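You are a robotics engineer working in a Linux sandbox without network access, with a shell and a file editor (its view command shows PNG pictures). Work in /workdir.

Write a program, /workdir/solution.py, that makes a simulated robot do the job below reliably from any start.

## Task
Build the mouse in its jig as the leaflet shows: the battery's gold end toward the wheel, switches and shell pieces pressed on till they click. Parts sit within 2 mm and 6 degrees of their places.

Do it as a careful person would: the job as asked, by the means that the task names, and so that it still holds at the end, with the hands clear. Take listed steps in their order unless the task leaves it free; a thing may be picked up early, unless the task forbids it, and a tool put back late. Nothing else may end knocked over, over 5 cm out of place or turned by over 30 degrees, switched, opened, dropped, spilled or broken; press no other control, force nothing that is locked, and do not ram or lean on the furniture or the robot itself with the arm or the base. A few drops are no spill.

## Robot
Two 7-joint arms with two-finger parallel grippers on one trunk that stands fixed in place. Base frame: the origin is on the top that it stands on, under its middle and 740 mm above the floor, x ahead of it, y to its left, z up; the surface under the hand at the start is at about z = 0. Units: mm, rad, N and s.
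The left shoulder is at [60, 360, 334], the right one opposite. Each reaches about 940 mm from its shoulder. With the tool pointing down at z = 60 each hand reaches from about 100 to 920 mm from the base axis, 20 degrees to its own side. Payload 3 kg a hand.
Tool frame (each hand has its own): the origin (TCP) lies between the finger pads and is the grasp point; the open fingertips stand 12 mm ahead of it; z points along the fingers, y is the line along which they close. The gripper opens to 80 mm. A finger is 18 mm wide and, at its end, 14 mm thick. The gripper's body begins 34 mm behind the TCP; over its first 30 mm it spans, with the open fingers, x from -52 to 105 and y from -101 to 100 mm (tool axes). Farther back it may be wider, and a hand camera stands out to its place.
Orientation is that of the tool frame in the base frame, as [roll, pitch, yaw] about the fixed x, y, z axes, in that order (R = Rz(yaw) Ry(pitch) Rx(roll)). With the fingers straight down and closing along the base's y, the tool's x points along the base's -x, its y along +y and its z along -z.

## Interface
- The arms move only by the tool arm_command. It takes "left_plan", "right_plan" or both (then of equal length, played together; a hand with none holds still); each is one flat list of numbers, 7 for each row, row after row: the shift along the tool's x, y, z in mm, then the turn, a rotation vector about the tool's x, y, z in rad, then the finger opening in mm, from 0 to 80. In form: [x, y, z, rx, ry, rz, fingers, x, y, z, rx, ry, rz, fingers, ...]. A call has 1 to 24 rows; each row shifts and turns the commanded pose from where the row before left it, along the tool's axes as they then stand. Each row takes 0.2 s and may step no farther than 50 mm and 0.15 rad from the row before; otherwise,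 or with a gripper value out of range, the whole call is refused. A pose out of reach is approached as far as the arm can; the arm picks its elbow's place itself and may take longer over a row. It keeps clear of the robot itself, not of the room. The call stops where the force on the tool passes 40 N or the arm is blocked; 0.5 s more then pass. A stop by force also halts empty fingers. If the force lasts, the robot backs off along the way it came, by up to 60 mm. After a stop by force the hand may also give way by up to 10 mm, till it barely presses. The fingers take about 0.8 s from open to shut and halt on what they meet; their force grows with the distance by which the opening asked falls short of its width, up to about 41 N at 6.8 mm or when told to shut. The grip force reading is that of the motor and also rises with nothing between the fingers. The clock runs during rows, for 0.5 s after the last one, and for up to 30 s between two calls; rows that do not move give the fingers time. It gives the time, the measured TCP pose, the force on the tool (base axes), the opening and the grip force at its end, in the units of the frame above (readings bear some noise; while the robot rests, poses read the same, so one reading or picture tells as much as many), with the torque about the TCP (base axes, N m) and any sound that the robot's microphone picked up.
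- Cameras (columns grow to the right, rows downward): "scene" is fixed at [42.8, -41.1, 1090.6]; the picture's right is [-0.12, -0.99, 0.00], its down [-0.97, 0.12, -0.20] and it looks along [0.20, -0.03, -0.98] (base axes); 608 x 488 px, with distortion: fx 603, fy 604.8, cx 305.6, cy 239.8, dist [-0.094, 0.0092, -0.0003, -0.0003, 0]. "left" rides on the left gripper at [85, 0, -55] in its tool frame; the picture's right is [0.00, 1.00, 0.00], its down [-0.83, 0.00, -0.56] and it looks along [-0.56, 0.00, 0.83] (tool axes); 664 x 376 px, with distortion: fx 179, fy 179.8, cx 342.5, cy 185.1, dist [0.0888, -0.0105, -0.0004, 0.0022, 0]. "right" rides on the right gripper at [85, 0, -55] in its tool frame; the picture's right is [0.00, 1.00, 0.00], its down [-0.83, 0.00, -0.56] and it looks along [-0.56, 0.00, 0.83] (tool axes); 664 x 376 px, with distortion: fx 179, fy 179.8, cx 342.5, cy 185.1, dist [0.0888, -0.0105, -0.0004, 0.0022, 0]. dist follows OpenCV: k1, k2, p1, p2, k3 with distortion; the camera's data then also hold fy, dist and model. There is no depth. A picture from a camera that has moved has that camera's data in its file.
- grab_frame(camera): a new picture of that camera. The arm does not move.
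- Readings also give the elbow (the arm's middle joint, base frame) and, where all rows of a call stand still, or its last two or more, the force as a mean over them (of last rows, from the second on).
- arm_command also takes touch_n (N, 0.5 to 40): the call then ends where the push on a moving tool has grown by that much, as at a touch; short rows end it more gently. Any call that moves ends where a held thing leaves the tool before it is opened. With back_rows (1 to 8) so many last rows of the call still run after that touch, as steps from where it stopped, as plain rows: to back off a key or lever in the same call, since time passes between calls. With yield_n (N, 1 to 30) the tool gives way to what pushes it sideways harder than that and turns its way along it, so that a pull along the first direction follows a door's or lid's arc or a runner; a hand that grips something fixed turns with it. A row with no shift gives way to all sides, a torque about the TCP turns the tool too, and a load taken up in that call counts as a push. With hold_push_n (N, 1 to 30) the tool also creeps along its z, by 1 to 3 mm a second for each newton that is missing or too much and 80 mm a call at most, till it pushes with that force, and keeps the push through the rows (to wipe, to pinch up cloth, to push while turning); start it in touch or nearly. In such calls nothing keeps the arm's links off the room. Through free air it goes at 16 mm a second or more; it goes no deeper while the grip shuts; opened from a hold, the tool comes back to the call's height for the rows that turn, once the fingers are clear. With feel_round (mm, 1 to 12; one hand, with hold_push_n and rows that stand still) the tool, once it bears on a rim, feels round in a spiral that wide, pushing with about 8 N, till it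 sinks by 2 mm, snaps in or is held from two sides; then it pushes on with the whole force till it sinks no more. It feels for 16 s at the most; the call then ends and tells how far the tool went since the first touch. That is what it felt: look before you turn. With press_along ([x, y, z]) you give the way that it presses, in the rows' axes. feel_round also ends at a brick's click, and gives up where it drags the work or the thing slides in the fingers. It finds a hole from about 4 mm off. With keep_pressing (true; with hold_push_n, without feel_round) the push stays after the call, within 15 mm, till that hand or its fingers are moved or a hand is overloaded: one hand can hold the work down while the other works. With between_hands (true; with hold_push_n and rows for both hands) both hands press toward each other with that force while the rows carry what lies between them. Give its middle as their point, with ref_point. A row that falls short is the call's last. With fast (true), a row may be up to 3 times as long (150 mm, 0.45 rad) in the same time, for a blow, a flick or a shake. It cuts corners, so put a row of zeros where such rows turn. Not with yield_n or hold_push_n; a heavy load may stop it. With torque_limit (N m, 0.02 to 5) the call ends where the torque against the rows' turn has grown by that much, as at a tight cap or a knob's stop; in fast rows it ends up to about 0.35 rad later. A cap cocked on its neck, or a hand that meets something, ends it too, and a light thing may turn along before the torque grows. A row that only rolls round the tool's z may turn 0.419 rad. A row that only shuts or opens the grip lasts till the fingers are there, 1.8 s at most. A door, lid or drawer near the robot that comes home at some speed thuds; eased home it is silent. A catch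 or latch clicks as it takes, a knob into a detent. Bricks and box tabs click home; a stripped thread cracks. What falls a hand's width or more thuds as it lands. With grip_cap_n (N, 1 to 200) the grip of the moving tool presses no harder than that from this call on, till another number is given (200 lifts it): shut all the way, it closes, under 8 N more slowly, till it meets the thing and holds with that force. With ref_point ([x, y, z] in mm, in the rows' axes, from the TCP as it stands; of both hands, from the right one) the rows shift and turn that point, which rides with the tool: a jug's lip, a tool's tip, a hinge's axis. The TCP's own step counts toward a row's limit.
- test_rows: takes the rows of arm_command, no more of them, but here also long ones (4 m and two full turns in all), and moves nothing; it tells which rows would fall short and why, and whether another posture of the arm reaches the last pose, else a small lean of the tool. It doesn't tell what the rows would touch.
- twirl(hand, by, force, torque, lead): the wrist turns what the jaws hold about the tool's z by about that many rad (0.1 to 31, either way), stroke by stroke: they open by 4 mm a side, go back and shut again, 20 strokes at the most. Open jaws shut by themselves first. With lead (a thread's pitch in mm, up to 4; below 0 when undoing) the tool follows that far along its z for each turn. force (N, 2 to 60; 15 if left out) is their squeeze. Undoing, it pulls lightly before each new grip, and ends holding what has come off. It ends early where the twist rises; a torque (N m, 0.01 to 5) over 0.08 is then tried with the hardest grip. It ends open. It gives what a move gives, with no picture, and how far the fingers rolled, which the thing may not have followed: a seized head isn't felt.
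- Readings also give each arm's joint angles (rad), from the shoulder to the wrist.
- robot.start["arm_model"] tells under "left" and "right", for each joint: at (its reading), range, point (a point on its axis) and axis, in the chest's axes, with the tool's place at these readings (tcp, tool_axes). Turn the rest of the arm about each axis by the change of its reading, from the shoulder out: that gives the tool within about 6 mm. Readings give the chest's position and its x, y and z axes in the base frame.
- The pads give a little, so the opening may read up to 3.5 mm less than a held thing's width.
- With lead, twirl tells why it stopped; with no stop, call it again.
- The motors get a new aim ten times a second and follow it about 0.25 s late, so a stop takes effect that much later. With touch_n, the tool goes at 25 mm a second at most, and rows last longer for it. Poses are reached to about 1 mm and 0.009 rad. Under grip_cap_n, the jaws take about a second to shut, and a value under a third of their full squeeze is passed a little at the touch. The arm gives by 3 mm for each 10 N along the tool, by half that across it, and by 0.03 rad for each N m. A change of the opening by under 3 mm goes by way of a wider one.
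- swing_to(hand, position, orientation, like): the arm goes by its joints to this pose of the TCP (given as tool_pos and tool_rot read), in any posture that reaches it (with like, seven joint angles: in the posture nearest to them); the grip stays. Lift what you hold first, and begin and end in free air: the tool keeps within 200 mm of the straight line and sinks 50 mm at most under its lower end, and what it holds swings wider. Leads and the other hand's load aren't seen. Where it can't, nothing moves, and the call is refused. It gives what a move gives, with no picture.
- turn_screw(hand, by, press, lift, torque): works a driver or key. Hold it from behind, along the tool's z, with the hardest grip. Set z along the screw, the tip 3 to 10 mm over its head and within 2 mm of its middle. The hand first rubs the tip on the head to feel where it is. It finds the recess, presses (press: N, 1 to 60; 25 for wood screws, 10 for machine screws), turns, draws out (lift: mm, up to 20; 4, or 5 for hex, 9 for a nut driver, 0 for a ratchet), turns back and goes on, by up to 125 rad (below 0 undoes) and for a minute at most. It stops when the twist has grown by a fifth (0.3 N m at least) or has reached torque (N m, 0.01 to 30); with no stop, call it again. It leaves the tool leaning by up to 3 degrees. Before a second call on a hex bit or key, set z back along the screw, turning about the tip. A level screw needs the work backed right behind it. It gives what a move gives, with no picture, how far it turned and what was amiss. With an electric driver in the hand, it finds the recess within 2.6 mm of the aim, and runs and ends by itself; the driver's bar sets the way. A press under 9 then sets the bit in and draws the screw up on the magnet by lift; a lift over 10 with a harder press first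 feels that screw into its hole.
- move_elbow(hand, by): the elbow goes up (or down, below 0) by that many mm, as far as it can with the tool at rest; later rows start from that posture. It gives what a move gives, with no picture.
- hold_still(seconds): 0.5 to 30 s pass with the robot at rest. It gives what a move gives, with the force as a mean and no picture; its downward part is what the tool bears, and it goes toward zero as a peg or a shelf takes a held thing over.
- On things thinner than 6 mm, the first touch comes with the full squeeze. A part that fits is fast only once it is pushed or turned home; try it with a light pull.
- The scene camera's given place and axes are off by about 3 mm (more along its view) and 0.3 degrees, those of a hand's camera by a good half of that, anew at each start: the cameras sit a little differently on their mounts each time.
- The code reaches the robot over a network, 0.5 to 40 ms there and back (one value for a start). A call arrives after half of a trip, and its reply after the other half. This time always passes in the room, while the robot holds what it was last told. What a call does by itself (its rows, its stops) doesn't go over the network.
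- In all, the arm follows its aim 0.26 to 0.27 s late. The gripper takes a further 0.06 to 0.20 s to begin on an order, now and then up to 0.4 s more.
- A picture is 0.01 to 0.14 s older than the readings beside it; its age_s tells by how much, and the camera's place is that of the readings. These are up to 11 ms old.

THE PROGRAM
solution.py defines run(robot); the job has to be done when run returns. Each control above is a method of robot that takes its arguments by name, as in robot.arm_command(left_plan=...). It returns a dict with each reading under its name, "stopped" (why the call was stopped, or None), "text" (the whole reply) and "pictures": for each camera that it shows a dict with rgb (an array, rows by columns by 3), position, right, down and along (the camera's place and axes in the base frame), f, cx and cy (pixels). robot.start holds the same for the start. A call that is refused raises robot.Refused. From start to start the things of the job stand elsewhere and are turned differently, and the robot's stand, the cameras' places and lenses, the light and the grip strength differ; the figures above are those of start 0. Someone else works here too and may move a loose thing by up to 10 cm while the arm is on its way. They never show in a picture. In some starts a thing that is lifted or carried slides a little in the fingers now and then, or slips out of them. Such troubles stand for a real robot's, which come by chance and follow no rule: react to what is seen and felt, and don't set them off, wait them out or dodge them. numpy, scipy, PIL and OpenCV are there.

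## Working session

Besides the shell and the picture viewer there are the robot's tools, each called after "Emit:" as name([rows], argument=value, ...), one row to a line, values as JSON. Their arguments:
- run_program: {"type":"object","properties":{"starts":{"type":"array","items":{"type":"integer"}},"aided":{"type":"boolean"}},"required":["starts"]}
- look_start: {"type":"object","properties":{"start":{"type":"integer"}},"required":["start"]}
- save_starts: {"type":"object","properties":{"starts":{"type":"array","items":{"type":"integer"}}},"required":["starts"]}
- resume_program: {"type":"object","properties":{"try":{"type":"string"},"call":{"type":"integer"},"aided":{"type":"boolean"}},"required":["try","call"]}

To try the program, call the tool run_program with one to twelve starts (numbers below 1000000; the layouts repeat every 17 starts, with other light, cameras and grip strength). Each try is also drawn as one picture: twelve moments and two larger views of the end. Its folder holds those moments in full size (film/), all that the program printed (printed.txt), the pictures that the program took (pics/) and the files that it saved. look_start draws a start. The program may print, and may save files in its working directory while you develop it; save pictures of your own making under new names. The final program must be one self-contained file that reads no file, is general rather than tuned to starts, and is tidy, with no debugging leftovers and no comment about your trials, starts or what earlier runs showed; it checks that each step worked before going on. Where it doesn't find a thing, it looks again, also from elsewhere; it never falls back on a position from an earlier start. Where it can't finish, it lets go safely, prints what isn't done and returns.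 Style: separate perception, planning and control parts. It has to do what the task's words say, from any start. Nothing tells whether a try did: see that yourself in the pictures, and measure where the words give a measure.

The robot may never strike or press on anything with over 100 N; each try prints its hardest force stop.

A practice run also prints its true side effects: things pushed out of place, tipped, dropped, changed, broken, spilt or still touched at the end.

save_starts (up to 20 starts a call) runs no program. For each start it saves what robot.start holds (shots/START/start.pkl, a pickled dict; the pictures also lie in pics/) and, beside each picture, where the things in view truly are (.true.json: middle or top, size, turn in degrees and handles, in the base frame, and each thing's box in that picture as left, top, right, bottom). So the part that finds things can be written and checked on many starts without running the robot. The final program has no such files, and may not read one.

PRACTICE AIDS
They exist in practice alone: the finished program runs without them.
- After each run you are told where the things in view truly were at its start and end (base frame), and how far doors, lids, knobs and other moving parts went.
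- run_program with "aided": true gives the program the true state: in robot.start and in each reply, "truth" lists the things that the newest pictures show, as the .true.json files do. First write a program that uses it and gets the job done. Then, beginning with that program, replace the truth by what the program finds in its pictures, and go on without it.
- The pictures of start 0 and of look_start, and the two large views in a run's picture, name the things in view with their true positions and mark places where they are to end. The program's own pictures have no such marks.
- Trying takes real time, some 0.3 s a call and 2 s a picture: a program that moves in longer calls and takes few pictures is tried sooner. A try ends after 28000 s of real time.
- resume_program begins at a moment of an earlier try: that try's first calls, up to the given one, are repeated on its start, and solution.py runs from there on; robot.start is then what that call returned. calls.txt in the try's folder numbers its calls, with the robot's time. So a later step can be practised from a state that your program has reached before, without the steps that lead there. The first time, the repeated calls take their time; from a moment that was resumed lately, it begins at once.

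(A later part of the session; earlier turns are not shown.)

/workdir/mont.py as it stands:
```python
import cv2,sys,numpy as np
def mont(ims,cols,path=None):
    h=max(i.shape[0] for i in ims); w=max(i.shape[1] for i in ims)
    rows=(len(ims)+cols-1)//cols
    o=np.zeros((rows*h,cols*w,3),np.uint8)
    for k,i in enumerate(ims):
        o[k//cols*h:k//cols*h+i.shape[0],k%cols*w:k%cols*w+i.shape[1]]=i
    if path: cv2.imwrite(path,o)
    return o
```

```bash
cd /workdir; cat > solution.py <<'E'
import numpy as np, pickle, os, time, sys
from scipy.spatial.transform import Rotation as Rot
def pose(r,h):
    T=np.eye(4); T[:3,:3]=Rot.from_euler('xyz',r[h+'_tool_rot']).as_matrix(); T[:3,3]=r[h+'_tool_pos']; return T
def mk(R,p):
    T=np.eye(4); T[:3,:3]=R; T[:3,3]=p; return T
DOWN=np.diag([-1.,1,-1])
def Rz(a): return Rot.from_euler('z',a).as_matrix()
def Ry(a): return Rot.from_euler('y',a).as_matrix()
def run(robot):
    print(os.getcwd(), os.listdir('.'), os.path.exists('/workdir/mont.py'), sys.version, os.cpu_count())
    print([a for a in dir(robot) if not a.startswith('_')])
    print(robot.start.get('truth'))
    st={'r':robot.start}
    cmd={h:pose(robot.start,h) for h in ('left','right')}
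    shots=[]
    def move(h,T,g=80):
        A=cmd[h]; d=T[:3,3]-A[:3,3]; rv=Rot.from_matrix(A[:3,:3].T@T[:3,:3]).as_rotvec()
        n=int(max(np.linalg.norm(d)/45,np.linalg.norm(rv)/0.14))+1
        rows=[]; R=A[:3,:3].copy()
        for i in range(n):
            rows.append(list(R.T@d/n)+list(rv/n)+[g]); R=R@Rot.from_rotvec(rv/n).as_matrix()
        for i in range(0,n,24):
            t=time.time()
            r=robot.arm_command(**{h+'_plan':[float(x) for row in rows[i:i+24] for x in row]})
        cmd[h]=T; st['r']=r
        M=pose(r,h)
        print(h,'err',np.round(M[:3,3]-T[:3,3],2),np.round(Rot.from_matrix(T[:3,:3].T@M[:3,:3]).as_rotvec(),4),r['stopped'],list(r['pictures']),round(time.time()-t,2),r['time'])
        return r
    def snap(h):
        t=time.time()
        r=robot.grab_frame(camera=h); shots.append({k:(v if k!='pictures' else {c:dict(p) for c,p in v.items()}) for k,v in r.items()})
        return r
    r=move('right',mk(DOWN,[300,-85,200]))
    print(r['text'])
    print(snap('right')['text'])
    for p in ([300,-85,100],[335,-85,50],[300,-85,50],[270,-85,50]):
        move('right',mk(DOWN,p)); snap('right')
    # leaflet
    move('right',mk(DOWN,[400,-85,200]))
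    a=np.arctan2(265,180)
    n=np.array([-np.sin(a),0,np.cos(a)]); u=np.array([np.cos(a),0,np.sin(a)])
    R=Ry(-a+0.45)@DOWN
    for s in (240,150,60):
        for y in (110,0,-105,-210):
            c=np.array([478,y,0])+s*u+n*125
            move('right',mk(R,c-R@np.array([85,0,-55]))); snap('right')
    move('right',mk(DOWN,[400,-85,200]))
    pickle.dump(shots,open('shots.pkl','wb'))
E
```

```text
(no output)
```

Emit:
run_program(starts=[0], aided=true)

```text
start 0: the program ran to its end; ended at 27 s after 36 calls; force stops 0; side effects: none; picture: runs/003_start0/film.png
truly, at the start (base frame, mm): sensor lens middle [142.0, 33.0, 20.0], turned 146.0 degrees; mouse circuit board middle [415.0, -176.0, 21.0], turned -88.0 degrees; steel weight middle [311.0, 14.0, 19.0], turned -19.0 degrees; steel weight middle [361.0, -124.0, 19.0], turned 52.0 degrees; scroll wheel middle [255.0, 0.0, 26.0], turned -90.0 degrees; mouse battery middle [387.0, -58.0, 19.0], turned 100.0 degrees; red microswitch middle [264.0, 168.0, 17.0], turned 39.0 degrees; red microswitch middle [300.0, -158.0, 17.0], turned -9.0 degrees; nose strip middle [265.0, -382.0, 16.0], turned 124.0 degrees; orange speed key middle [318.0, -325.0, 16.0], turned -18.0 degrees; left mouse button middle [341.0, 38.0, 23.0], turned 69.0 degrees; right mouse button middle [119.0, -235.0, 8.0], turned 24.0 degrees; teal palm cover middle [110.0, 141.0, 21.0], turned 94.0 degrees; mouse leaflet middle [574.0, -50.0, 133.0], turned -90.0 degrees; brown work board middle [300.0, -85.0, 15.0], turned -90.0 degrees; grey mouse base middle [250.0, -85.0, 19.0], turned -90.0 degrees
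truly, at the end (base frame, mm): sensor lens middle [142.0, 33.0, 20.0], turned 146.0 degrees; mouse circuit board middle [415.0, -176.0, 21.0], turned -88.0 degrees; steel weight middle [311.0, 14.0, 19.0], turned -19.0 degrees; steel weight middle [361.0, -124.0, 19.0], turned 52.0 degrees; scroll wheel middle [255.0, 0.0, 26.0], turned -90.0 degrees; mouse battery middle [387.0, -58.0, 19.0], turned 100.0 degrees; red microswitch middle [264.0, 168.0, 17.0], turned 39.0 degrees; red microswitch middle [300.0, -158.0, 17.0], turned -9.0 degrees; nose strip middle [265.0, -382.0, 16.0], turned 124.0 degrees; orange speed key middle [318.0, -325.0, 16.0], turned -18.0 degrees; left mouse button middle [341.0, 38.0, 23.0], turned 69.0 degrees; right mouse button middle [119.0, -235.0, 8.0], turned 24.0 degrees; teal palm cover middle [110.0, 141.0, 21.0], turned 94.0 degrees; brown work board middle [300.0, -85.0, 15.0], turned -90.0 degrees; grey mouse base middle [250.0, -85.0, 19.0], turned -90.0 degrees; mouse leaflet middle [574.0, -50.0, 133.0], turned -90.0 degrees
'yaw': -90.0, 'tilt': 0, 'foot_top_z': [0.0, 265.0]}, {'name': 'brown work board', 'centre': [300.0, -85.0, 15.0], 'size': [800.0, 320.0, 29.0], 'yaw': -90.0, 'tilt': 0, 'foot_top_z': [0.0, 29.0]}, {'name': 'grey mouse base', 'centre': [250.0, -85.0, 19.0], 'size': [56.0, 112.0, 14.0], 'yaw': -90.0, 'tilt': 0, 'foot_top_z': [12.0, 26.0]}]
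right err [-0.5 -1.3 -0.3] [ 0.0036 -0.001   0.0016] None [] 0.89 1.8
time: 1.8
left_tool_pos: [596.5, 229.1, 266.1]
left_tool_rot: [3.141, 0.0, 3.141]
left_contact_force: [0.2, -0.2, -0.5]
left_moment: [0.0, 0.03, -0.03]
left_grip_width: 79.9
left_gripper_force: 0.0
left_joint angles: [0.154, 0.087, 0.087, 2.14, -0.009, 0.915, 0.246]
left_elbow: [169.4, 337.6, 639.1]
right_tool_pos: [299.5, -86.3, 199.7]
right_tool_rot: [-3.138, 0.001, 3.14]
right_contact_force: [-0.9, 0.6, -0.4]
right_moment: [0.02, 0.02, 0.0]
right_grip_width: 79.7
right_gripper_force: 0.0
right_joint angles: [0.712, -0.333, 0.154, 2.812, 0.075, 0.663, 0.801]
right_elbow: [32.1, -368.8, 658.7]
right joints allow a turn about the tool's z of: [1.92, -5.236]
chest position: [-0.0, 0.0, 334.0]
chest axes: [[1.0, 0.0, 0.0], [0.0, 1.0, 0.0], [0.0, 0.0, 1.0]]
taken
right err [ 0.2 -0.3 -0.1] [0.0004 0.     0.0004] None [] 1.28 2.9
right err [ 0.2 -0.9 -0.9] [0.0016 0.004  0.0004] None [] 0.84 3.8
right err [-0.1 -1.3 -0.2] [ 0.0004 -0.002  -0.0006] None [] 0.87 4.6
right err [ 0.3 -1.5 -0.1] [ 0.0004 -0.002  -0.0006] None [] 0.7 5.3
right err [ 0.1  0.  -0.1] [ 0.0006  0.002  -0.0006] None [] 1.25 6.9
right err [-33.46 -31.5   -9.69] [0.0072 0.0881 0.0029] None [] 1.54 8.6
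right err [-33.76 -31.8   -9.79] [0.0001 0.0821 0.0014] None [] 0.73 9.8
right err [-32.96 -31.4  -10.69] [0.0001 0.0821 0.0014] None [] 0.97 10.9
right err [-32.46 -32.2   -9.99] [0.0001 0.0821 0.0014] None [] 2.31 12.1
right err [-39.   -32.8   -6.04] [0.0023 0.0821 0.0013] None [] 2.78 15.0
right err [-38.8  -30.5   -6.44] [0.0043 0.0841 0.0013] None [] 1.72 16.9
right err [-40.5  -31.8   -5.54] [-0.0011  0.0821 -0.0014] None [] 1.57 18.3
right err [-38.9  -31.9   -5.64] [-0.0023  0.0821 -0.0013] None [] 1.02 19.4
right err [-47.03 -31.6   -1.39] [0.0018 0.0821 0.0003] None [] 2.33 21.7
right err [-45.13 -32.5   -0.69] [-0.0033  0.0831  0.0007] None [] 0.74 22.9
right err [-45.03 -31.9    0.11] [-0.0033  0.0811  0.0007] None [] 1.36 24.0
right err [-45.13 -32.3   -0.59] [-0.0004  0.0831  0.0004] None [] 1.27 25.3
right err [-38.4 -30.5   7.1] [ 0.0037  0.084  -0.0037] None [] 1.96 27.4
```

```bash
cd /workdir; ls runs/003_start0 runs/003_start0/*/ | head -80; head -c 1200 runs/003_start0/printed.txt; echo; cut -c1-200 runs/003_start0/calls.txt | head -16
```

```text
runs/003_start0:
calls.txt
film
film.png
pics
printed.txt
shots.pkl
solution.py

runs/003_start0/film/:
00_0s.png
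01_0s.png
02_5s.png
03_5s.png
04_11s.png
05_11s.png
06_17s.png
07_17s.png
08_23s.png
09_23s.png
10_27s.png
11_27s.png

runs/003_start0/pics/:
000_left.json
000_left.png
000_right.json
000_right.png
000_scene.json
000_scene.png
002_right.json
002_right.png
004_right.json
004_right.png
006_right.json
006_right.png
008_right.json
008_right.png
011_right.json
011_right.png
014_right.json
014_right.png
016_right.json
016_right.png
019_right.json
019_right.png
021_right.json
021_right.png
023_right.json
023_right.png
026_right.json
026_right.png
028_right.json
028_right.png
030_right.json
030_right.png
032_right.json
032_right.png
035_right.json
035_right.png
037_right.json
037_right.png
039_right.json
039_right.png
/workdir/runs/003_start0 ['.link', 'solution.py', 'printed.txt', 'pics'] True 3.13.15 (main, Aug  5 2026, 12:25:43) [GCC 15.3.0] 2
['Refused', 'start']
[{'name': 'sensor lens', 'centre': [142.0, 33.0, 20.0], 'size': [18.0, 12.0, 15.0], 'yaw': 146.0, 'tilt': 0, 'foot_top_z': [12.0, 27.0]}, {'name': 'mouse circuit board', 'centre': [415.0, -176.0, 21.0], 'size': [44.0, 40.0, 19.0], 'yaw': -88.0, 'tilt': 0, 'foot_top_z': [12.0, 31.0]}, {'name': 'steel weight', 'centre': [311.0, 14.0, 19.0], 'size': [11.0, 11.0, 14.0], 'yaw': -19.0, 'tilt': 0, 'foot_top_z': [12.0, 26.0]}, {'name': 'steel weight', 'centre': [361.0, -124.0, 19.0], 'size': [11.0, 11.0, 14.0], 'yaw': 52.0, 'tilt': 0, 'foot_top_z': [12.0, 26.0]}, {'name': 'scroll wheel', 'centre': [255.0, 0.0, 26.0], 'size': [14.0, 24.0, 24.0], 'yaw': -90.0, 'tilt': 18, 'foot_top_z': [11.0, 41.0]}, {'name': 'mouse battery', 'centre': [387.0, -58.0, 19.0], 'size': [14.0, 50.0, 14.0], 'yaw': 100.0, 'tilt': 11, 'foot_top_z': [11.0, 27.0]}, {'name': 'red microswitch', 'centre': [264.0, 168.0, 17.0], 'size': [6.0, 13.0, 9.0], 'yaw':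 39.0, 'tilt': 0, 'foot_top_z': [12.0, 22.0]}, {'name': 'red microswitch', 'centre': [300.0, -158.0, 17.0], 'size':
1 1.8 s arm_command
2 1.8 s grab_frame
3 2.9 s arm_command
4 2.9 s grab_frame
5 3.8 s arm_command
6 3.9 s grab_frame
7 4.6 s arm_command
8 4.6 s grab_frame
9 5.3 s arm_command
10 5.4 s grab_frame
11 6.9 s arm_command
12 8.6 s arm_command
13 8.6 s grab_frame
14 9.8 s arm_command
15 9.8 s grab_frame
16 10.9 s arm_command
```

View /workdir/runs/003_start0/film.png

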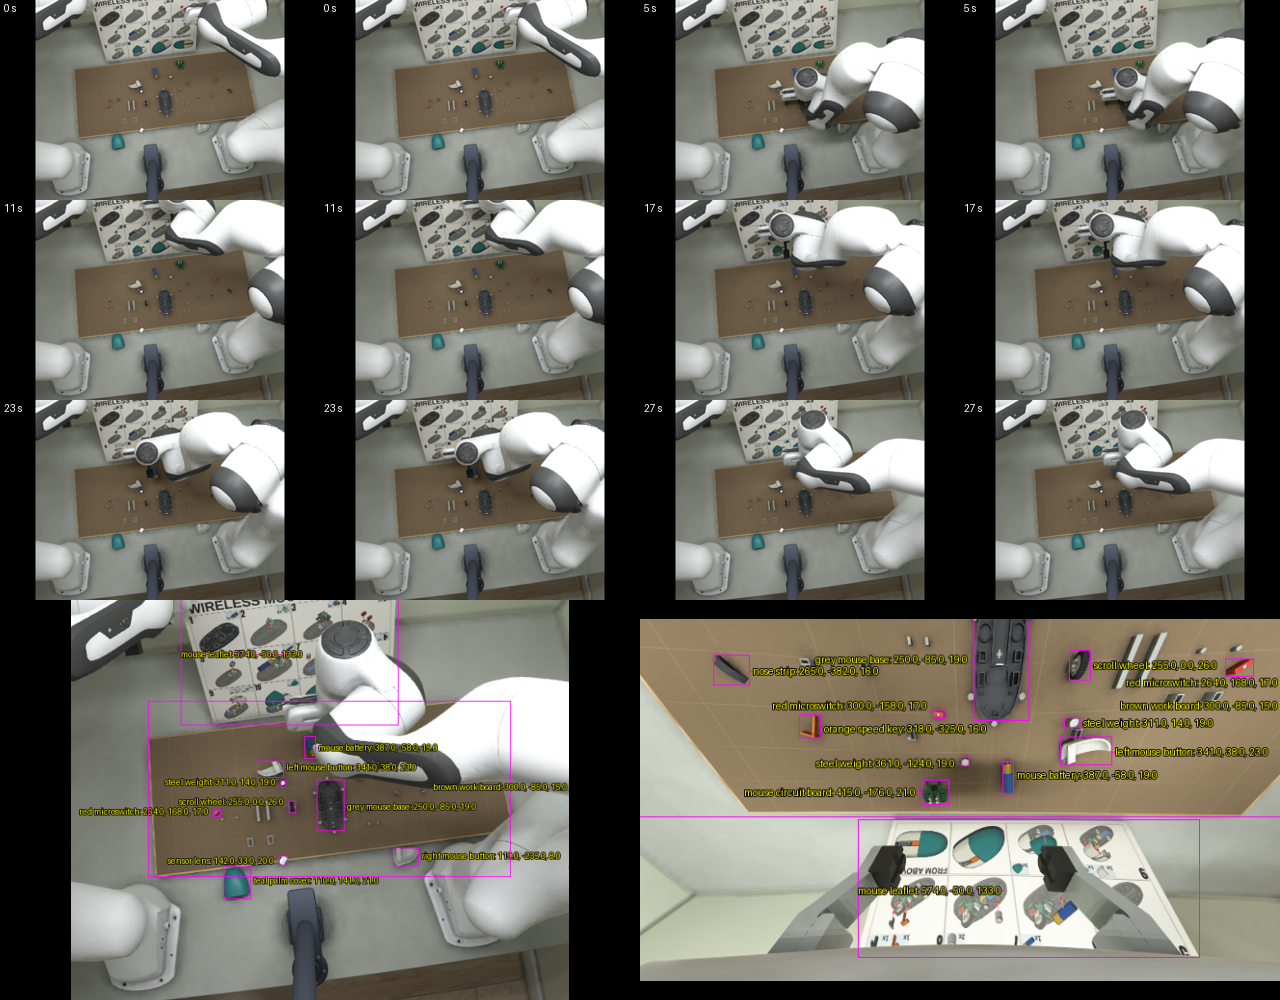

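```bash
cd /workdir; cat > cam.py <<'E'
import numpy as np, cv2
def K(p): return np.array([[p['f'],0,p['cx']],[0,p.get('fy',p['f']),p['cy']],[0,0,1.]])
def proj(p,X):
    X=np.asarray(X,float)
    R=np.array([p['right'],p['down'],p['along']])
    c=(X-np.array(p['position']))@R.T
    z=np.maximum(c[...,2],1e-3)
    x=c[...,0]/z; y=c[...,1]/z
    k1,k2,p1,p2,k3=p['dist']; r2=np.minimum(x*x+y*y,6); d=1+k1*r2+k2*r2*r2+k3*r2**3
    u=x*d+2*p1*x*y+p2*(r2+2*x*x); v=y*d+p1*(r2+2*y*y)+2*p2*x*y
    return np.stack([u*p['f']+p['cx'],v*p['fy']+p['cy']],-1)
def rect(p,o,ex,ey,w,h,s):
    i,j=np.meshgrid(np.arange(int(w*s))/s,np.arange(int(h*s))/s)
    X=np.array(o)+i[...,None]*np.array(ex)+j[...,None]*np.array(ey)
    uv=proj(p,X).astype(np.float32)
    return cv2.remap(p['rgb'][...,::-1].copy(),uv[...,0],uv[...,1],cv2.INTER_CUBIC)
E
python3 -c "
import pickle
from mont import *
from cam import *
S=pickle.load(open('runs/003_start0/shots.pkl','rb'))
print(S[1].keys())
P=[s['pictures']['right'] for s in S]
mont([cv2.resize(p['rgb'][::-1,::-1,::-1][120:,130:510],None,fx=1.25,fy=1.25,interpolation=cv2.INTER_CUBIC) for p in P[5:]],4,'v/a.png')
mont([rect(p,[320,-45,16],[0,-1,0],[-1,0,0],80,140,6) for p in P[1:5]],4,'v/b.png')
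"
```

```text
dict_keys(['stopped', 'text', 'taken', 'truth', 'pictures'])
```

View /workdir/v/a.png

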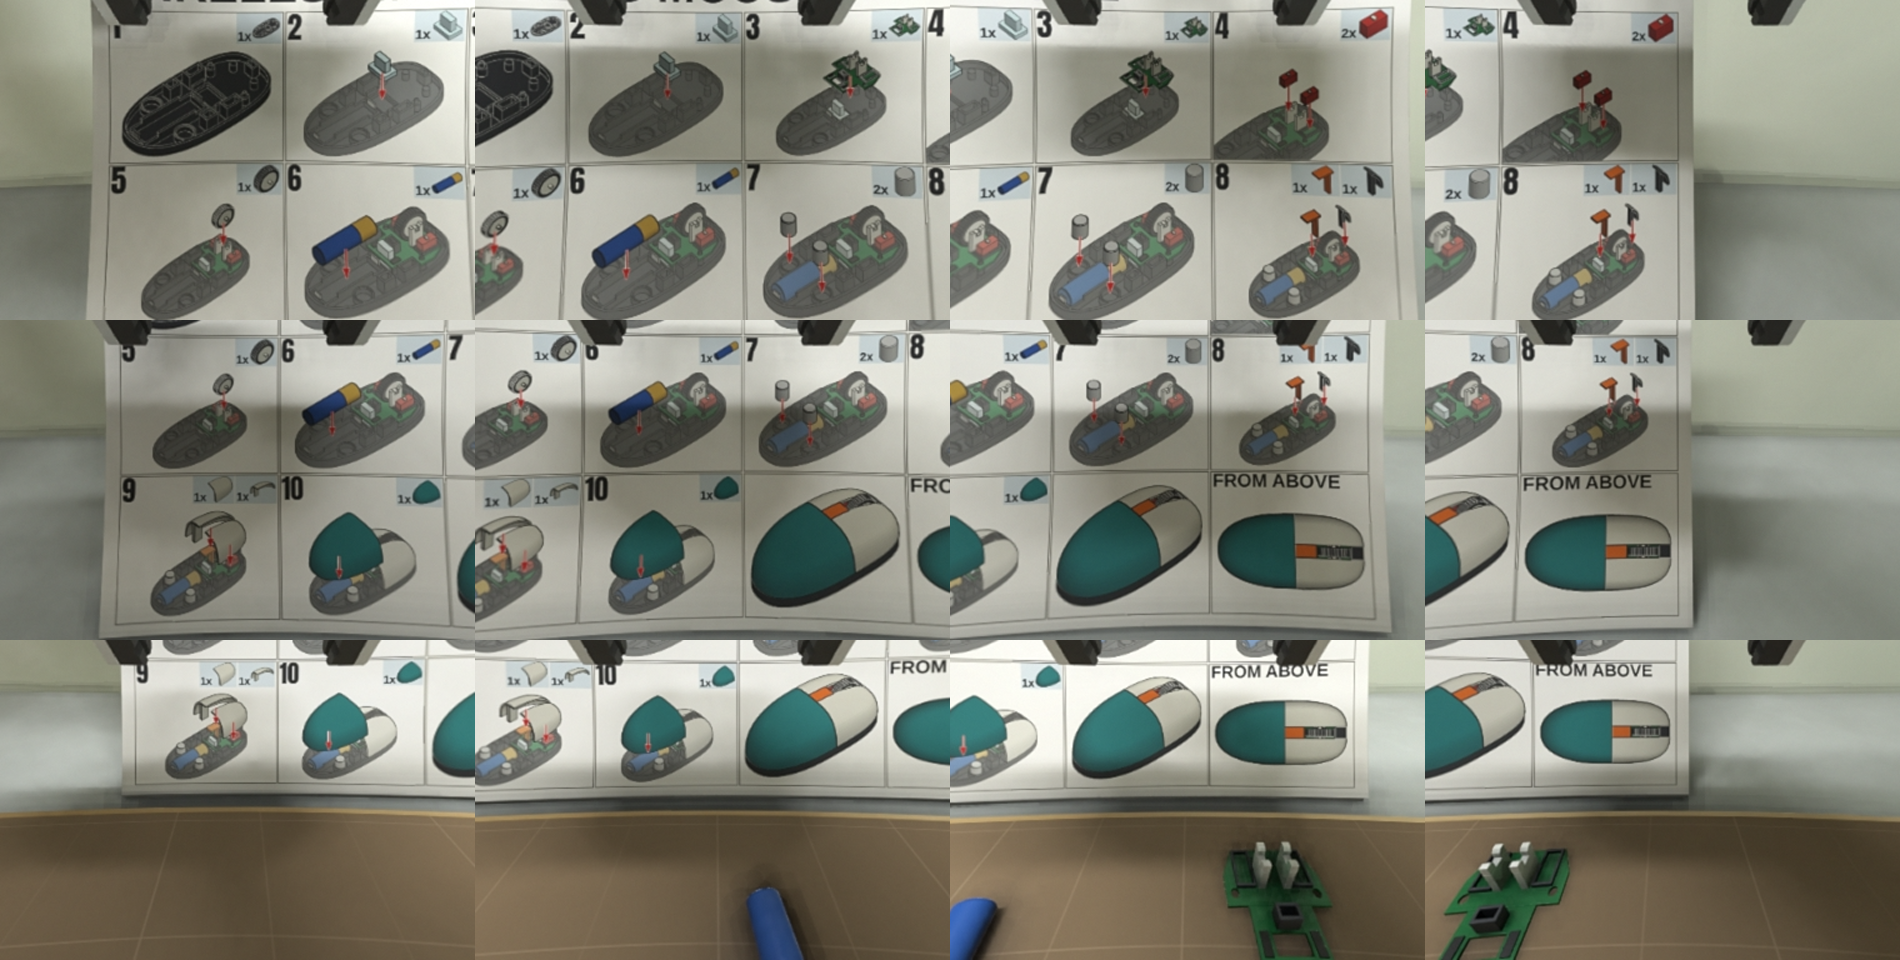

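View /workdir/v/b.png

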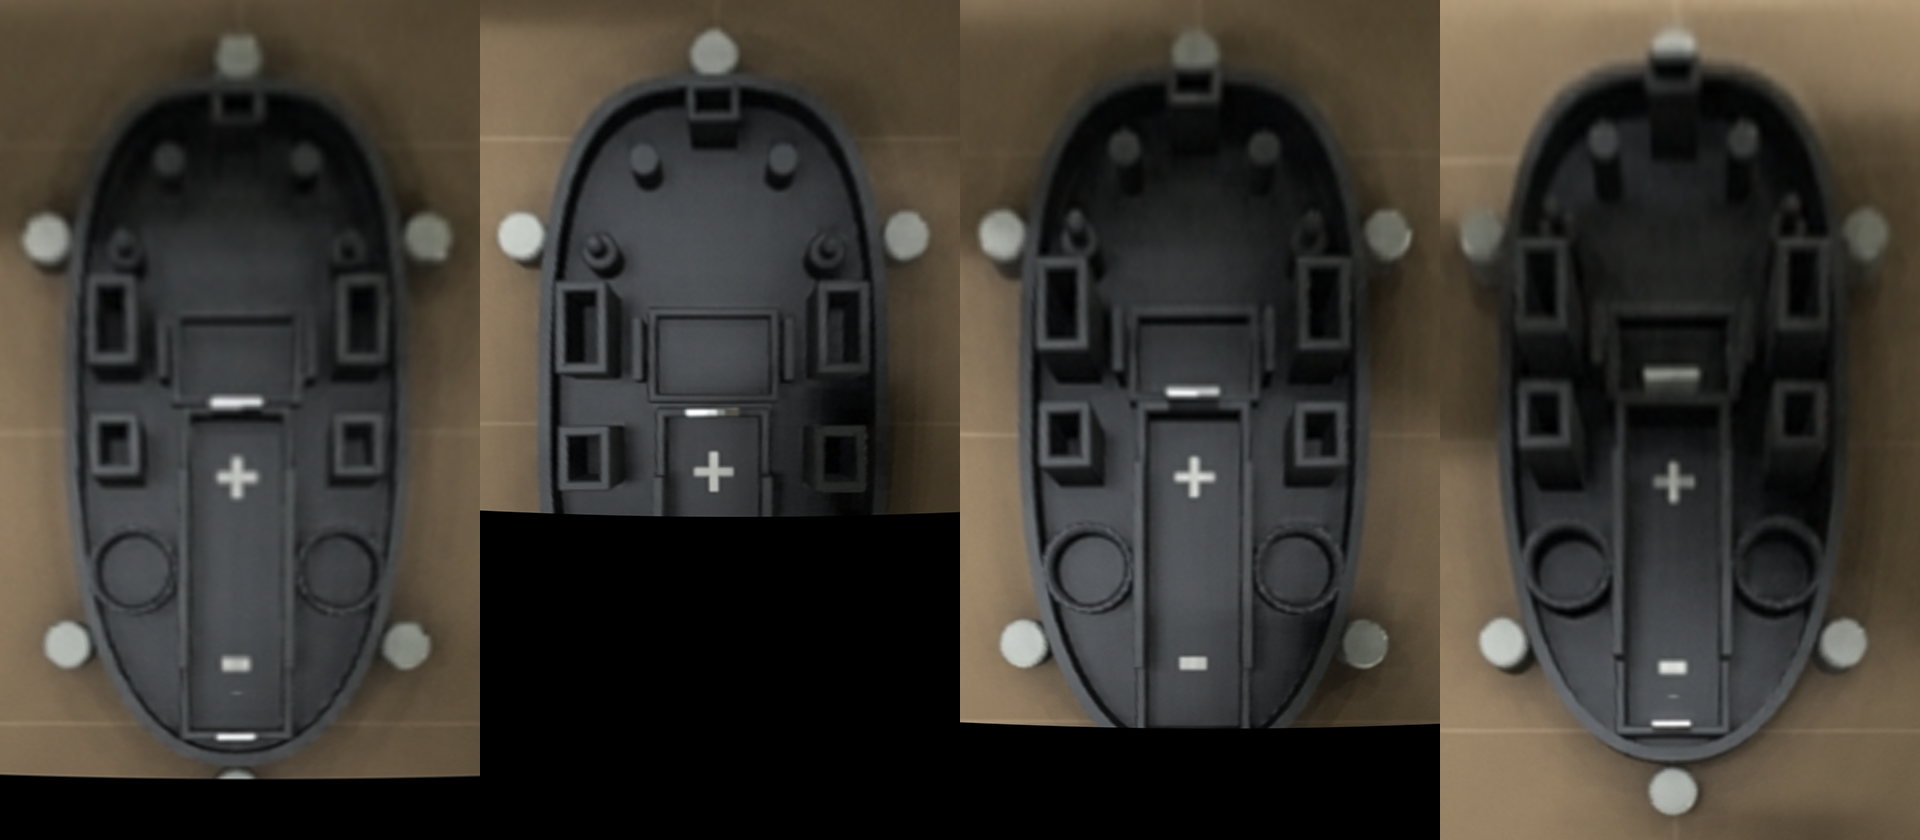

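```bash
cd /workdir; cat > dev.py <<'E'
import numpy as np, pickle, os, time, sys
from scipy.spatial.transform import Rotation as Rot
np.set_printoptions(precision=3,suppress=True,linewidth=160)
def pose(r,h):
    T=np.eye(4); T[:3,:3]=Rot.from_euler('xyz',r[h+'_tool_rot']).as_matrix(); T[:3,3]=r[h+'_tool_pos']; return T
def mk(R,p):
    T=np.eye(4); T[:3,:3]=R; T[:3,3]=p; return T
DOWN=np.diag([-1.,1,-1])
def Rz(a): return Rot.from_euler('z',a).as_matrix()
def Ry(a): return Rot.from_euler('y',a).as_matrix()
def Rx(a): return Rot.from_euler('x',a).as_matrix()
def rod(a,t):
    K=np.array([[0,-a[2],a[1]],[a[2],0,-a[0]],[-a[1],a[0],0]])
    return np.eye(3)+np.sin(t)*K+(1-np.cos(t))*K@K
class Kin:
    def __init__(s,start,h):
        m=start['arm_model'][h]; c=np.array(start['chest position'])
        s.q0=np.array(m['at']); s.lo,s.hi=np.array(m['range']).T; s.p=np.array(m['point'])+c
        s.a=np.array(m['axis']); s.a/=np.linalg.norm(s.a,axis=1)[:,None]
        s.T0=mk(np.array(m['tool_axes']).T,np.array(m['tcp'])+c)
    def fk(s,q,full=False):
        R=np.eye(3); t=np.zeros(3); P=[];A=[]
        for i in range(7):
            P.append(R@s.p[i]+t); A.append(R@s.a[i])
            r=rod(s.a[i],q[i]-s.q0[i]); t=t+R@(s.p[i]-r@s.p[i]); R=R@r
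        T=mk(R,t)@s.T0
        return (T,np.array(P),np.array(A)) if full else T
    def ik(s,T,q):
        q=np.array(q,float); mid=(s.lo+s.hi)/2; half=(s.hi-s.lo)/2
        for it in range(80):
            C,P,A=s.fk(q,True)
            e=np.r_[(T[:3,3]-C[:3,3])/300,Rot.from_matrix(T[:3,:3]@C[:3,:3].T).as_rotvec()]
            J=np.vstack([np.cross(A,C[:3,3]-P).T/300,A.T])
            Ji=J.T@np.linalg.inv(J@J.T+1e-3*np.eye(6))
            u=(q-mid)/half
            dq=Ji@e+(np.eye(7)-Ji@J)@(-0.4*u**5)*(it<60)
            dq*=min(1,0.4/max(abs(dq).max(),1e-9))
            q=np.clip(q+dq,s.lo+.05,s.hi-.05)
        return q if np.linalg.norm(e)<2e-3 else None
class Dev:
    def __init__(s,robot):
        s.robot=robot; s.r=robot.start; s.log=[]; s.shots=[]
        s.cmd={h:pose(s.r,h) for h in ('left','right')}; s.g={'left':80,'right':80}
        if 'arm_model' in robot.start: s.kin={h:Kin(robot.start,h) for h in s.cmd}
    def call(s,name,**kw):
        t=time.time(); r=getattr(s.robot,name)(**kw)
        if 'time' in r: s.r=r
        s.log.append((name,kw,{k:v for k,v in r.items() if k!='pictures'},time.time()-t,{h:T.copy() for h,T in s.cmd.items()}))
        return r
    def T(s,h): return pose(s.r,h)
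    def q(s,h): return np.array(s.r[h+'_joint angles'])
    def err(s,h,T):
        M=s.T(h); return np.r_[M[:3,3]-T[:3,3],Rot.from_matrix(M[:3,:3]@T[:3,:3].T).as_rotvec()]
    def move(s,h,T,g=None,step=45,still=0,**kw):
        if g is not None: s.g[h]=g
        A=s.cmd[h]; d=T[:3,3]-A[:3,3]; rv=Rot.from_matrix(A[:3,:3].T@T[:3,:3]).as_rotvec()
        n=int(max(np.linalg.norm(d)/step,np.linalg.norm(rv)/0.14))+1
        rows=[]; R=A[:3,:3].copy()
        for i in range(n):
            rows.append(list(R.T@d/n)+list(rv/n)+[s.g[h]]); R=R@Rot.from_rotvec(rv/n).as_matrix()
        rows+=[[0]*6+[s.g[h]]]*still
        s.cmd[h]=T.copy()
        for i in range(0,len(rows),24):
            r=s.call('arm_command',**{h+'_plan':[float(x) for row in rows[i:i+24] for x in row]},**kw)
            if r['stopped']: break
        e=s.err(h,T)
        if r['stopped'] or np.linalg.norm(e[:3])>6 or np.linalg.norm(e[3:])>.03:
            print('short',h,e,r['stopped'],'|',r['text'].split('time:')[0],r['text'].split('1.0]]')[-1]); s.cmd[h]=s.T(h)
        return r
    def swing(s,h,T,like=None):
        kw={} if like is None else {'like':[float(x) for x in like]}
        try:
            r=s.call('swing_to',hand=h,position=[float(x) for x in T[:3,3]],orientation=[float(x) for x in Rot.from_matrix(T[:3,:3]).as_euler('xyz')],**kw)
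        except s.robot.Refused as e:
            print('refused',e); return None
        s.cmd[h]=T.copy(); return r
    def snap(s,c,tag=''):
        r=s.call('grab_frame',camera=c); p=dict(r['pictures'][c]); p.update(tag=tag,cam=c,truth=r.get('truth'),read={k:v for k,v in s.r.items() if k not in('pictures','truth')})
        s.shots.append(p); return p
    def save(s):
        pickle.dump(s.shots,open('shots.pkl','wb')); pickle.dump(s.log,open('log.pkl','wb'))
E
cat > solution.py <<'E'
import sys; sys.path.insert(0,'/workdir')
from dev import *
def run(robot):
    d=Dev(robot)
    try: go(d,robot)
    finally: d.save()
def go(d,robot):
    tr={t['name']:t for t in robot.start['truth']}
    def views(h,name,c,yaws,z=52,offs=(20,)):
        for y in yaws:
            R=Rz(np.radians(y))@DOWN
            for o in offs:
                p=np.array([c[0],c[1],z])-R[:,0]*o
                d.move(h,mk(R,p),still=1); d.snap(h,name)
    h='right'
    d.move(h,mk(DOWN,[330,-85,200]))
    b=tr['grey mouse base']['centre']
    views(h,'base',b,[0,45,90],z=70,offs=(20,70))
    views(h,'base',b,[0,-45,-90,-135,-180],z=70,offs=(20,70))
    print(d.r['text'])
    views(h,'key',tr['orange speed key']['centre'],[-180,-120,-60,0,60,120],z=46,offs=(10,70))
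    views(h,'switch',[300,-158],[80,0,-45,-100,-180],z=48,offs=(10,70))
    views(h,'pcb',tr['mouse circuit board']['centre'],[-60,-30,0,30,60],z=52,offs=(0,50))
    views(h,'weight',[361,-124],[0],z=48,offs=(10,70))
    views(h,'battery',[387,-58],[0,60,-60],z=48,offs=(10,60))
    d.move(h,mk(DOWN,[330,-85,200]))
    # fine positioning
    T=mk(DOWN,[330,-85,100]); d.move(h,T); 
    for k in range(4):
        e=d.err(h,T); print('e',e)
        C=d.cmd[h]; d.move(h,mk(Rot.from_rotvec(-e[3:]).as_matrix()@C[:3,:3],C[:3,3]-e[:3]))
    for ax in (0,1,2):
      for dy in [.3]*5+[-.3]*7:
        C=d.cmd[h].copy(); C[ax,3]+=dy; d.move(h,C); print(ax,C[:3,3]-T[:3,3],d.err(h,T))
    d.move(h,mk(DOWN,[330,-120,200]))
    d.move('left',mk(DOWN,[400,250,300]))
    d.move('left',mk(Rz(-1.57)@Ry(-.9)@DOWN,[330,120,250]))
    for y in (0,-90,-180):
        d.move(h,mk(Rz(np.radians(y))@DOWN,[330,-120,200]),g=30); d.snap('left','hand')
    d.move(h,mk(Rz(np.radians(-200))@Ry(-.5)@DOWN,[330,-120,200])); d.snap('right','pole')
    d.move('left',mk(Rz(-2.2)@Ry(-.5)@DOWN,[200,150,200])); d.snap('left','pole')
E
```

```text
(no output)
```

Emit:
run_program(starts=[0], aided=true)

```text
start 0: the program ran to its end; ended at 136 s after 168 calls; force stops 0; side effects: none; picture: runs/004_start0/film.png
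truly, at the start (base frame, mm): sensor lens middle [142.0, 33.0, 20.0], turned 146.0 degrees; mouse circuit board middle [415.0, -176.0, 21.0], turned -88.0 degrees; steel weight middle [311.0, 14.0, 19.0], turned -19.0 degrees; steel weight middle [361.0, -124.0, 19.0], turned 52.0 degrees; scroll wheel middle [255.0, 0.0, 26.0], turned -90.0 degrees; mouse battery middle [387.0, -58.0, 19.0], turned 100.0 degrees; red microswitch middle [264.0, 168.0, 17.0], turned 39.0 degrees; red microswitch middle [300.0, -158.0, 17.0], turned -9.0 degrees; nose strip middle [265.0, -382.0, 16.0], turned 124.0 degrees; orange speed key middle [318.0, -325.0, 16.0], turned -18.0 degrees; left mouse button middle [341.0, 38.0, 23.0], turned 69.0 degrees; right mouse button middle [119.0, -235.0, 8.0], turned 24.0 degrees; teal palm cover middle [110.0, 141.0, 21.0], turned 94.0 degrees; mouse leaflet middle [574.0, -50.0, 133.0], turned -90.0 degrees; brown work board middle [300.0, -85.0, 15.0], turned -90.0 degrees; grey mouse base middle [250.0, -85.0, 19.0], turned -90.0 degrees
truly, at the end (base frame, mm): sensor lens middle [142.0, 33.0, 20.0], turned 146.0 degrees; mouse circuit board middle [415.0, -176.0, 21.0], turned -88.0 degrees; steel weight middle [311.0, 14.0, 19.0], turned -19.0 degrees; steel weight middle [361.0, -124.0, 19.0], turned 52.0 degrees; scroll wheel middle [255.0, 0.0, 26.0], turned -90.0 degrees; mouse battery middle [387.0, -58.0, 19.0], turned 100.0 degrees; red microswitch middle [264.0, 168.0, 17.0], turned 39.0 degrees; red microswitch middle [242.0, -218.0, 17.0], turned -15.0 degrees; nose strip middle [265.0, -382.0, 16.0], turned 124.0 degrees; orange speed key middle [318.0, -325.0, 16.0], turned -18.0 degrees; left mouse button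 middle [341.0, 38.0, 23.0], turned 69.0 degrees; right mouse button middle [119.0, -235.0, 8.0], turned 24.0 degrees; teal palm cover middle [110.0, 141.0, 21.0], turned 94.0 degrees; brown work board middle [300.0, -85.0, 15.0], turned -90.0 degrees; grey mouse base middle [250.0, -85.0, 19.0], turned -90.0 degrees; mouse leaflet middle [575.0, -50.0, 133.0], turned -89.0 degrees
   0.5   -0.5   -0.006  0.002 -0.   ]
0 [ 1.1 -0.1 -0.3] [ 0.2   -0.1    0.1   -0.004  0.002 -0.   ]
0 [ 1.4 -0.1 -0.3] [ 1.1   -0.2    0.    -0.004  0.002 -0.   ]
0 [ 1.7 -0.1 -0.3] [ 1.1   -0.2    0.    -0.004  0.002 -0.   ]
0 [ 2.  -0.1 -0.3] [ 1.1   -0.2    0.    -0.004  0.002 -0.   ]
0 [ 2.3 -0.1 -0.3] [ 1.9   -0.4    0.    -0.004  0.002 -0.   ]
0 [ 2.  -0.1 -0.3] [ 1.9   -0.4    0.    -0.004  0.002 -0.   ]
0 [ 1.7 -0.1 -0.3] [ 1.9   -0.4    0.    -0.004  0.002 -0.   ]
0 [ 1.4 -0.1 -0.3] [ 1.     0.    -0.1   -0.004  0.002 -0.   ]
0 [ 1.1 -0.1 -0.3] [ 1.1    0.    -0.1   -0.004  0.002 -0.   ]
0 [ 0.8 -0.1 -0.3] [ 0.     0.    -0.3   -0.004  0.002 -0.   ]
0 [ 0.5 -0.1 -0.3] [ 0.1    0.    -0.3   -0.004  0.002 -0.   ]
0 [ 0.2 -0.1 -0.3] [ 0.1    0.    -0.3   -0.004  0.002 -0.   ]
1 [ 0.2  0.2 -0.3] [ 0.1    0.    -0.3   -0.004  0.002 -0.   ]
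1 [ 0.2  0.5 -0.3] [ 0.1    0.    -0.3   -0.004  0.002 -0.   ]
1 [ 0.2  0.8 -0.3] [ 0.1    0.    -0.3   -0.004  0.002 -0.   ]
1 [ 0.2  1.1 -0.3] [ 0.4    0.8    0.7   -0.004  0.002 -0.   ]
1 [ 0.2  1.4 -0.3] [ 0.4    0.7    0.7   -0.004  0.002 -0.   ]
1 [ 0.2  1.1 -0.3] [ 0.3    0.8    0.    -0.004  0.002 -0.   ]
1 [ 0.2  0.8 -0.3] [ 0.2    0.7    0.2   -0.004  0.002 -0.   ]
1 [ 0.2  0.5 -0.3] [ 0.2   -0.2    0.1   -0.006  0.002 -0.002]
1 [ 0.2  0.2 -0.3] [ 0.1    0.     0.2   -0.004  0.002 -0.   ]
1 [ 0.2 -0.1 -0.3] [ 0.2   -0.1    0.2   -0.004  0.002 -0.   ]
1 [ 0.2 -0.4 -0.3] [ 0.1    0.     0.2   -0.004  0.002 -0.   ]
1 [ 0.2 -0.7 -0.3] [-0.2   -1.     0.    -0.004  0.002 -0.   ]
2 [ 0.2 -0.7  0. ] [-0.2   -0.9    0.    -0.004  0.002 -0.   ]
2 [ 0.2 -0.7  0.3] [-0.2   -1.1    1.1   -0.004  0.002 -0.   ]
2 [ 0.2 -0.7  0.6] [-0.2   -1.     1.1   -0.004  0.002 -0.   ]
2 [ 0.2 -0.7  0.9] [-0.2   -1.     1.1   -0.004  0.002 -0.   ]
2 [ 0.2 -0.7  1.2] [-0.3   -0.9    2.2   -0.004  0.002 -0.   ]
2 [ 0.2 -0.7  0.9] [-0.2   -0.9    2.2   -0.004  0.002 -0.   ]
2 [ 0.2 -0.7  0.6] [-0.2   -0.9    2.2   -0.004  0.002 -0.   ]
2 [ 0.2 -0.7  0.3] [-0.2   -1.2    1.    -0.004  0.002 -0.   ]
2 [ 0.2 -0.7  0. ] [-0.2   -1.3    1.    -0.004  0.002 -0.   ]
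2 [ 0.2 -0.7 -0.3] [-0.2   -1.3    1.    -0.004  0.002 -0.   ]
2 [ 0.2 -0.7 -0.6] [-0.1   -1.3    0.1   -0.004  0.002 -0.   ]
2 [ 0.2 -0.7 -0.9] [-0.1   -1.3    0.1   -0.004  0.002 -0.   ]
short right [ 0.     0.5    0.6   -0.003 -0.002  0.951] None |  
short right [ 0.     0.5    0.5    0.156 -0.513  1.274] None |  
short left [36.8   -8.4   13.6   -0.1    0.037  0.167] None |
```

```bash
cd /workdir; grep -v '^[012] ' runs/004_start0/printed.txt | cut -c1-200| grep -v '^left\|^chest'; python3 -c "
from dev import *
from mont import *
L=pickle.load(open('runs/004_start0/log.pkl','rb'))
st=pickle.load(open('shots/0/start.pkl','rb'))
k=Kin(st,'right')
E=[]
for n,kw,r,t,c in L:
    if n=='arm_command':
        T=k.fk(r['right_joint angles']); M=pose(r,'right'); E.append(np.r_[T[:3,3]-M[:3,3],Rot.from_matrix(T[:3,:3]@M[:3,:3].T).as_rotvec()])
E=np.array(E); print(E.mean(0),E.std(0),abs(E).max(0))
print(np.mean([l[3] for l in L if l[0]=='arm_command']),np.mean([l[3] for l in L if l[0]=='grab_frame']))
print(L[-2][2]['text']); print(L[-2][2].keys())
S=pickle.load(open('runs/004_start0/shots.pkl','rb'))
mont([s['rgb'][::-1,::-1,::-1] for s in S[-5:]],3,'v/a.png')
"
```

```text
short right [  4.342 -18.958  -0.5    -0.     -0.      0.259] None |  
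short right [39.597 16.497 -0.5   -0.    -0.     0.259] None |  
short right [ 10.1   -33.     -0.5    -0.     -0.      1.044] None |  
short right [ 60.1   -33.     -0.5    -0.001  -0.001   1.044] None |  
time: 25.5
right_tool_pos: [240.1, -118.0, 69.5]
right_tool_rot: [3.14, 0.0, 1.044]
right_contact_force: [0.5, -0.3, 0.0]
right_moment: [0.01, -0.03, 0.01]
right_grip_width: 79.7
right_gripper_force: 0.1
right_joint angles: [2.765, 0.92, -1.388, 2.868, 1.538, 0.897, 2.07]
right_elbow: [-151.6, -188.4, 514.2]
right hand out of reach, approached as far as the arm can: row 1 (row 1: joint 7 at its end (1 is at the shoulder); short by 8.0 mm and 0.122 rad)
right joints allow a turn about the tool's z of: [0.0, -5.76]
short right [-65.2   203.6    23.6     0.007  -0.005   1.026] None |  
short right [ -5.4   201.9    23.3     0.005  -0.006   1.012] None |  
short right [  0.    -33.3    -0.3     0.007  -0.003   0.67 ] None |  
short right [ 59.9   -33.4    -0.3     0.007  -0.003   0.672] None |  
e [-1.3   -0.3    0.5   -0.006  0.002  0.001]
e [ 0.5    0.5    0.7    0.006 -0.    -0.001]
e [ 0.5   -0.6   -0.4    0.006 -0.    -0.001]
e [-0.5    0.5   -0.5   -0.006  0.002 -0.   ]
short right [ 0.     0.5    0.6   -0.003 -0.002  0.951] None |  
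short right [ 0.     0.5    0.5    0.156 -0.513  1.274] None |  
short left [36.8   -8.4   13.6   -0.1    0.037  0.167] None |  
[-0.038 -0.174 -0.013 -0.    -0.    -0.   ] [0.306 0.391 0.194 0.001 0.001 0.001] [0.776 1.036 0.607 0.003 0.002 0.003]
0.8267398927813379 0.658667947425217
time: 136.3
left_tool_pos: [236.8, 141.6, 213.6]
left_tool_rot: [3.117, 0.604, 1.096]
left_contact_force: [0.3, 0.4, 0.9]
left_moment: [-0.01, -0.03, -0.04]
left_grip_width: 79.9
left_gripper_force: 0.1
left_joint angles: [-0.564, -1.593, 1.155, 3.032, 1.581, 2.091, -2.374]
left_elbow: [-166.4, 123.8, 360.7]
left hand out of reach, approached as far as the arm can: row 5 (row 5: joint 4 at its end (1 is at the shoulder); short by 16.0 mm and 0.07 rad)
right_tool_pos: [330.0, -119.6, 200.6]
right_tool_rot: [3.138, 0.0, 0.953]
right_contact_force: [-0.2, -0.2, 0.4]
right_moment: [0.02, -0.02, -0.01]
right_grip_width: 29.5
right_gripper_force: 0.2
right_joint angles: [2.592, 1.225, -1.815, 2.709, 1.204, 1.354, 2.07]
right_elbow: [-145.4, -139.5, 459.9]
left joints allow a turn about the tool's z of: [1.222, -4.363]
chest position: [0.1, -0.1, 334.0]
chest axes: [[1.0, 0.0, 0.0], [0.0, 1.0, 0.0], [0.0, 0.0, 1.0]]
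dict_keys(['stopped', 'text', 'time', 'left_tool_pos', 'left_tool_rot', 'left_contact_force', 'left_moment', 'left_grip_width', 'left_gripper_force', 'left_joint angles', 'left_elbow', 'left hand out of reach, approached as far as the arm can', 'right_tool_pos', 'right_tool_rot', 'right_contact_force', 'right_moment', 'right_grip_width', 'right_gripper_force', 'right_joint angles', 'right_elbow', "left joints allow a turn about the tool's z of", 'chest position', 'chest axes', 'truth'])
```

View /workdir/v/a.png

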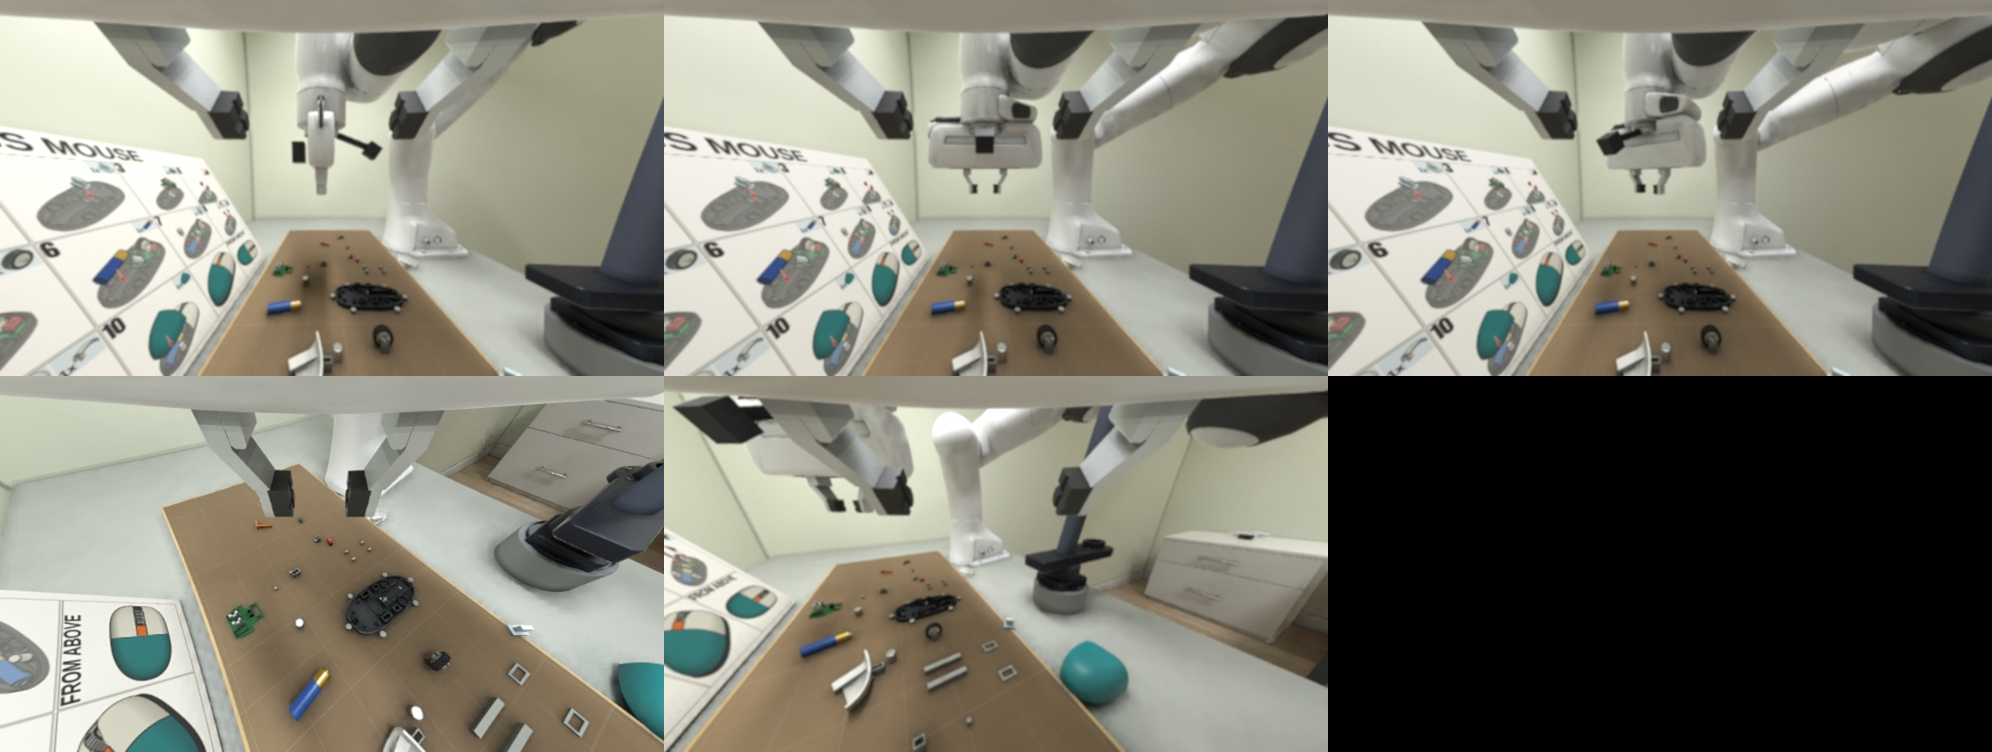

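```bash
cd /workdir; cat >> cam.py <<'E'
def virt(p,c,size,px,up=(0,0,1)):
    """virtual pinhole camera at the same place, aimed at c; size mm across."""
    c=np.array(c,float); o=np.array(p['position']); a=c-o; d=np.linalg.norm(a); a/=d
    r=np.cross(a,up); r/=np.linalg.norm(r); dn=np.cross(a,r)
    v=dict(position=o,right=r,down=dn,along=a,f=px/size*d,fy=px/size*d,cx=px/2,cy=px/2,dist=np.zeros(5))
    v['bgr']=rect(p,c-r*size/2-dn*size/2,r,dn,size+1e-6,size+1e-6,px/size)
    return v
def gam(im,g=0.7): return (255*(im/255.)**g).astype(np.uint8)
E
python3 -c "
from dev import *
from mont import *
from cam import *
S=pickle.load(open('runs/004_start0/shots.pkl','rb'))
mont([gam(virt(s,[415,-176,18],60,360,up=(1,0,0))['bgr']) for s in S if s['tag']=='pcb'],5,'v/a.png')
mont([gam(virt(s,[318,-325,16],40,300,up=(1,0,0))['bgr']) for s in S if s['tag']=='key'][2:],5,'v/b.png')
"
```

```text
(no output)
```

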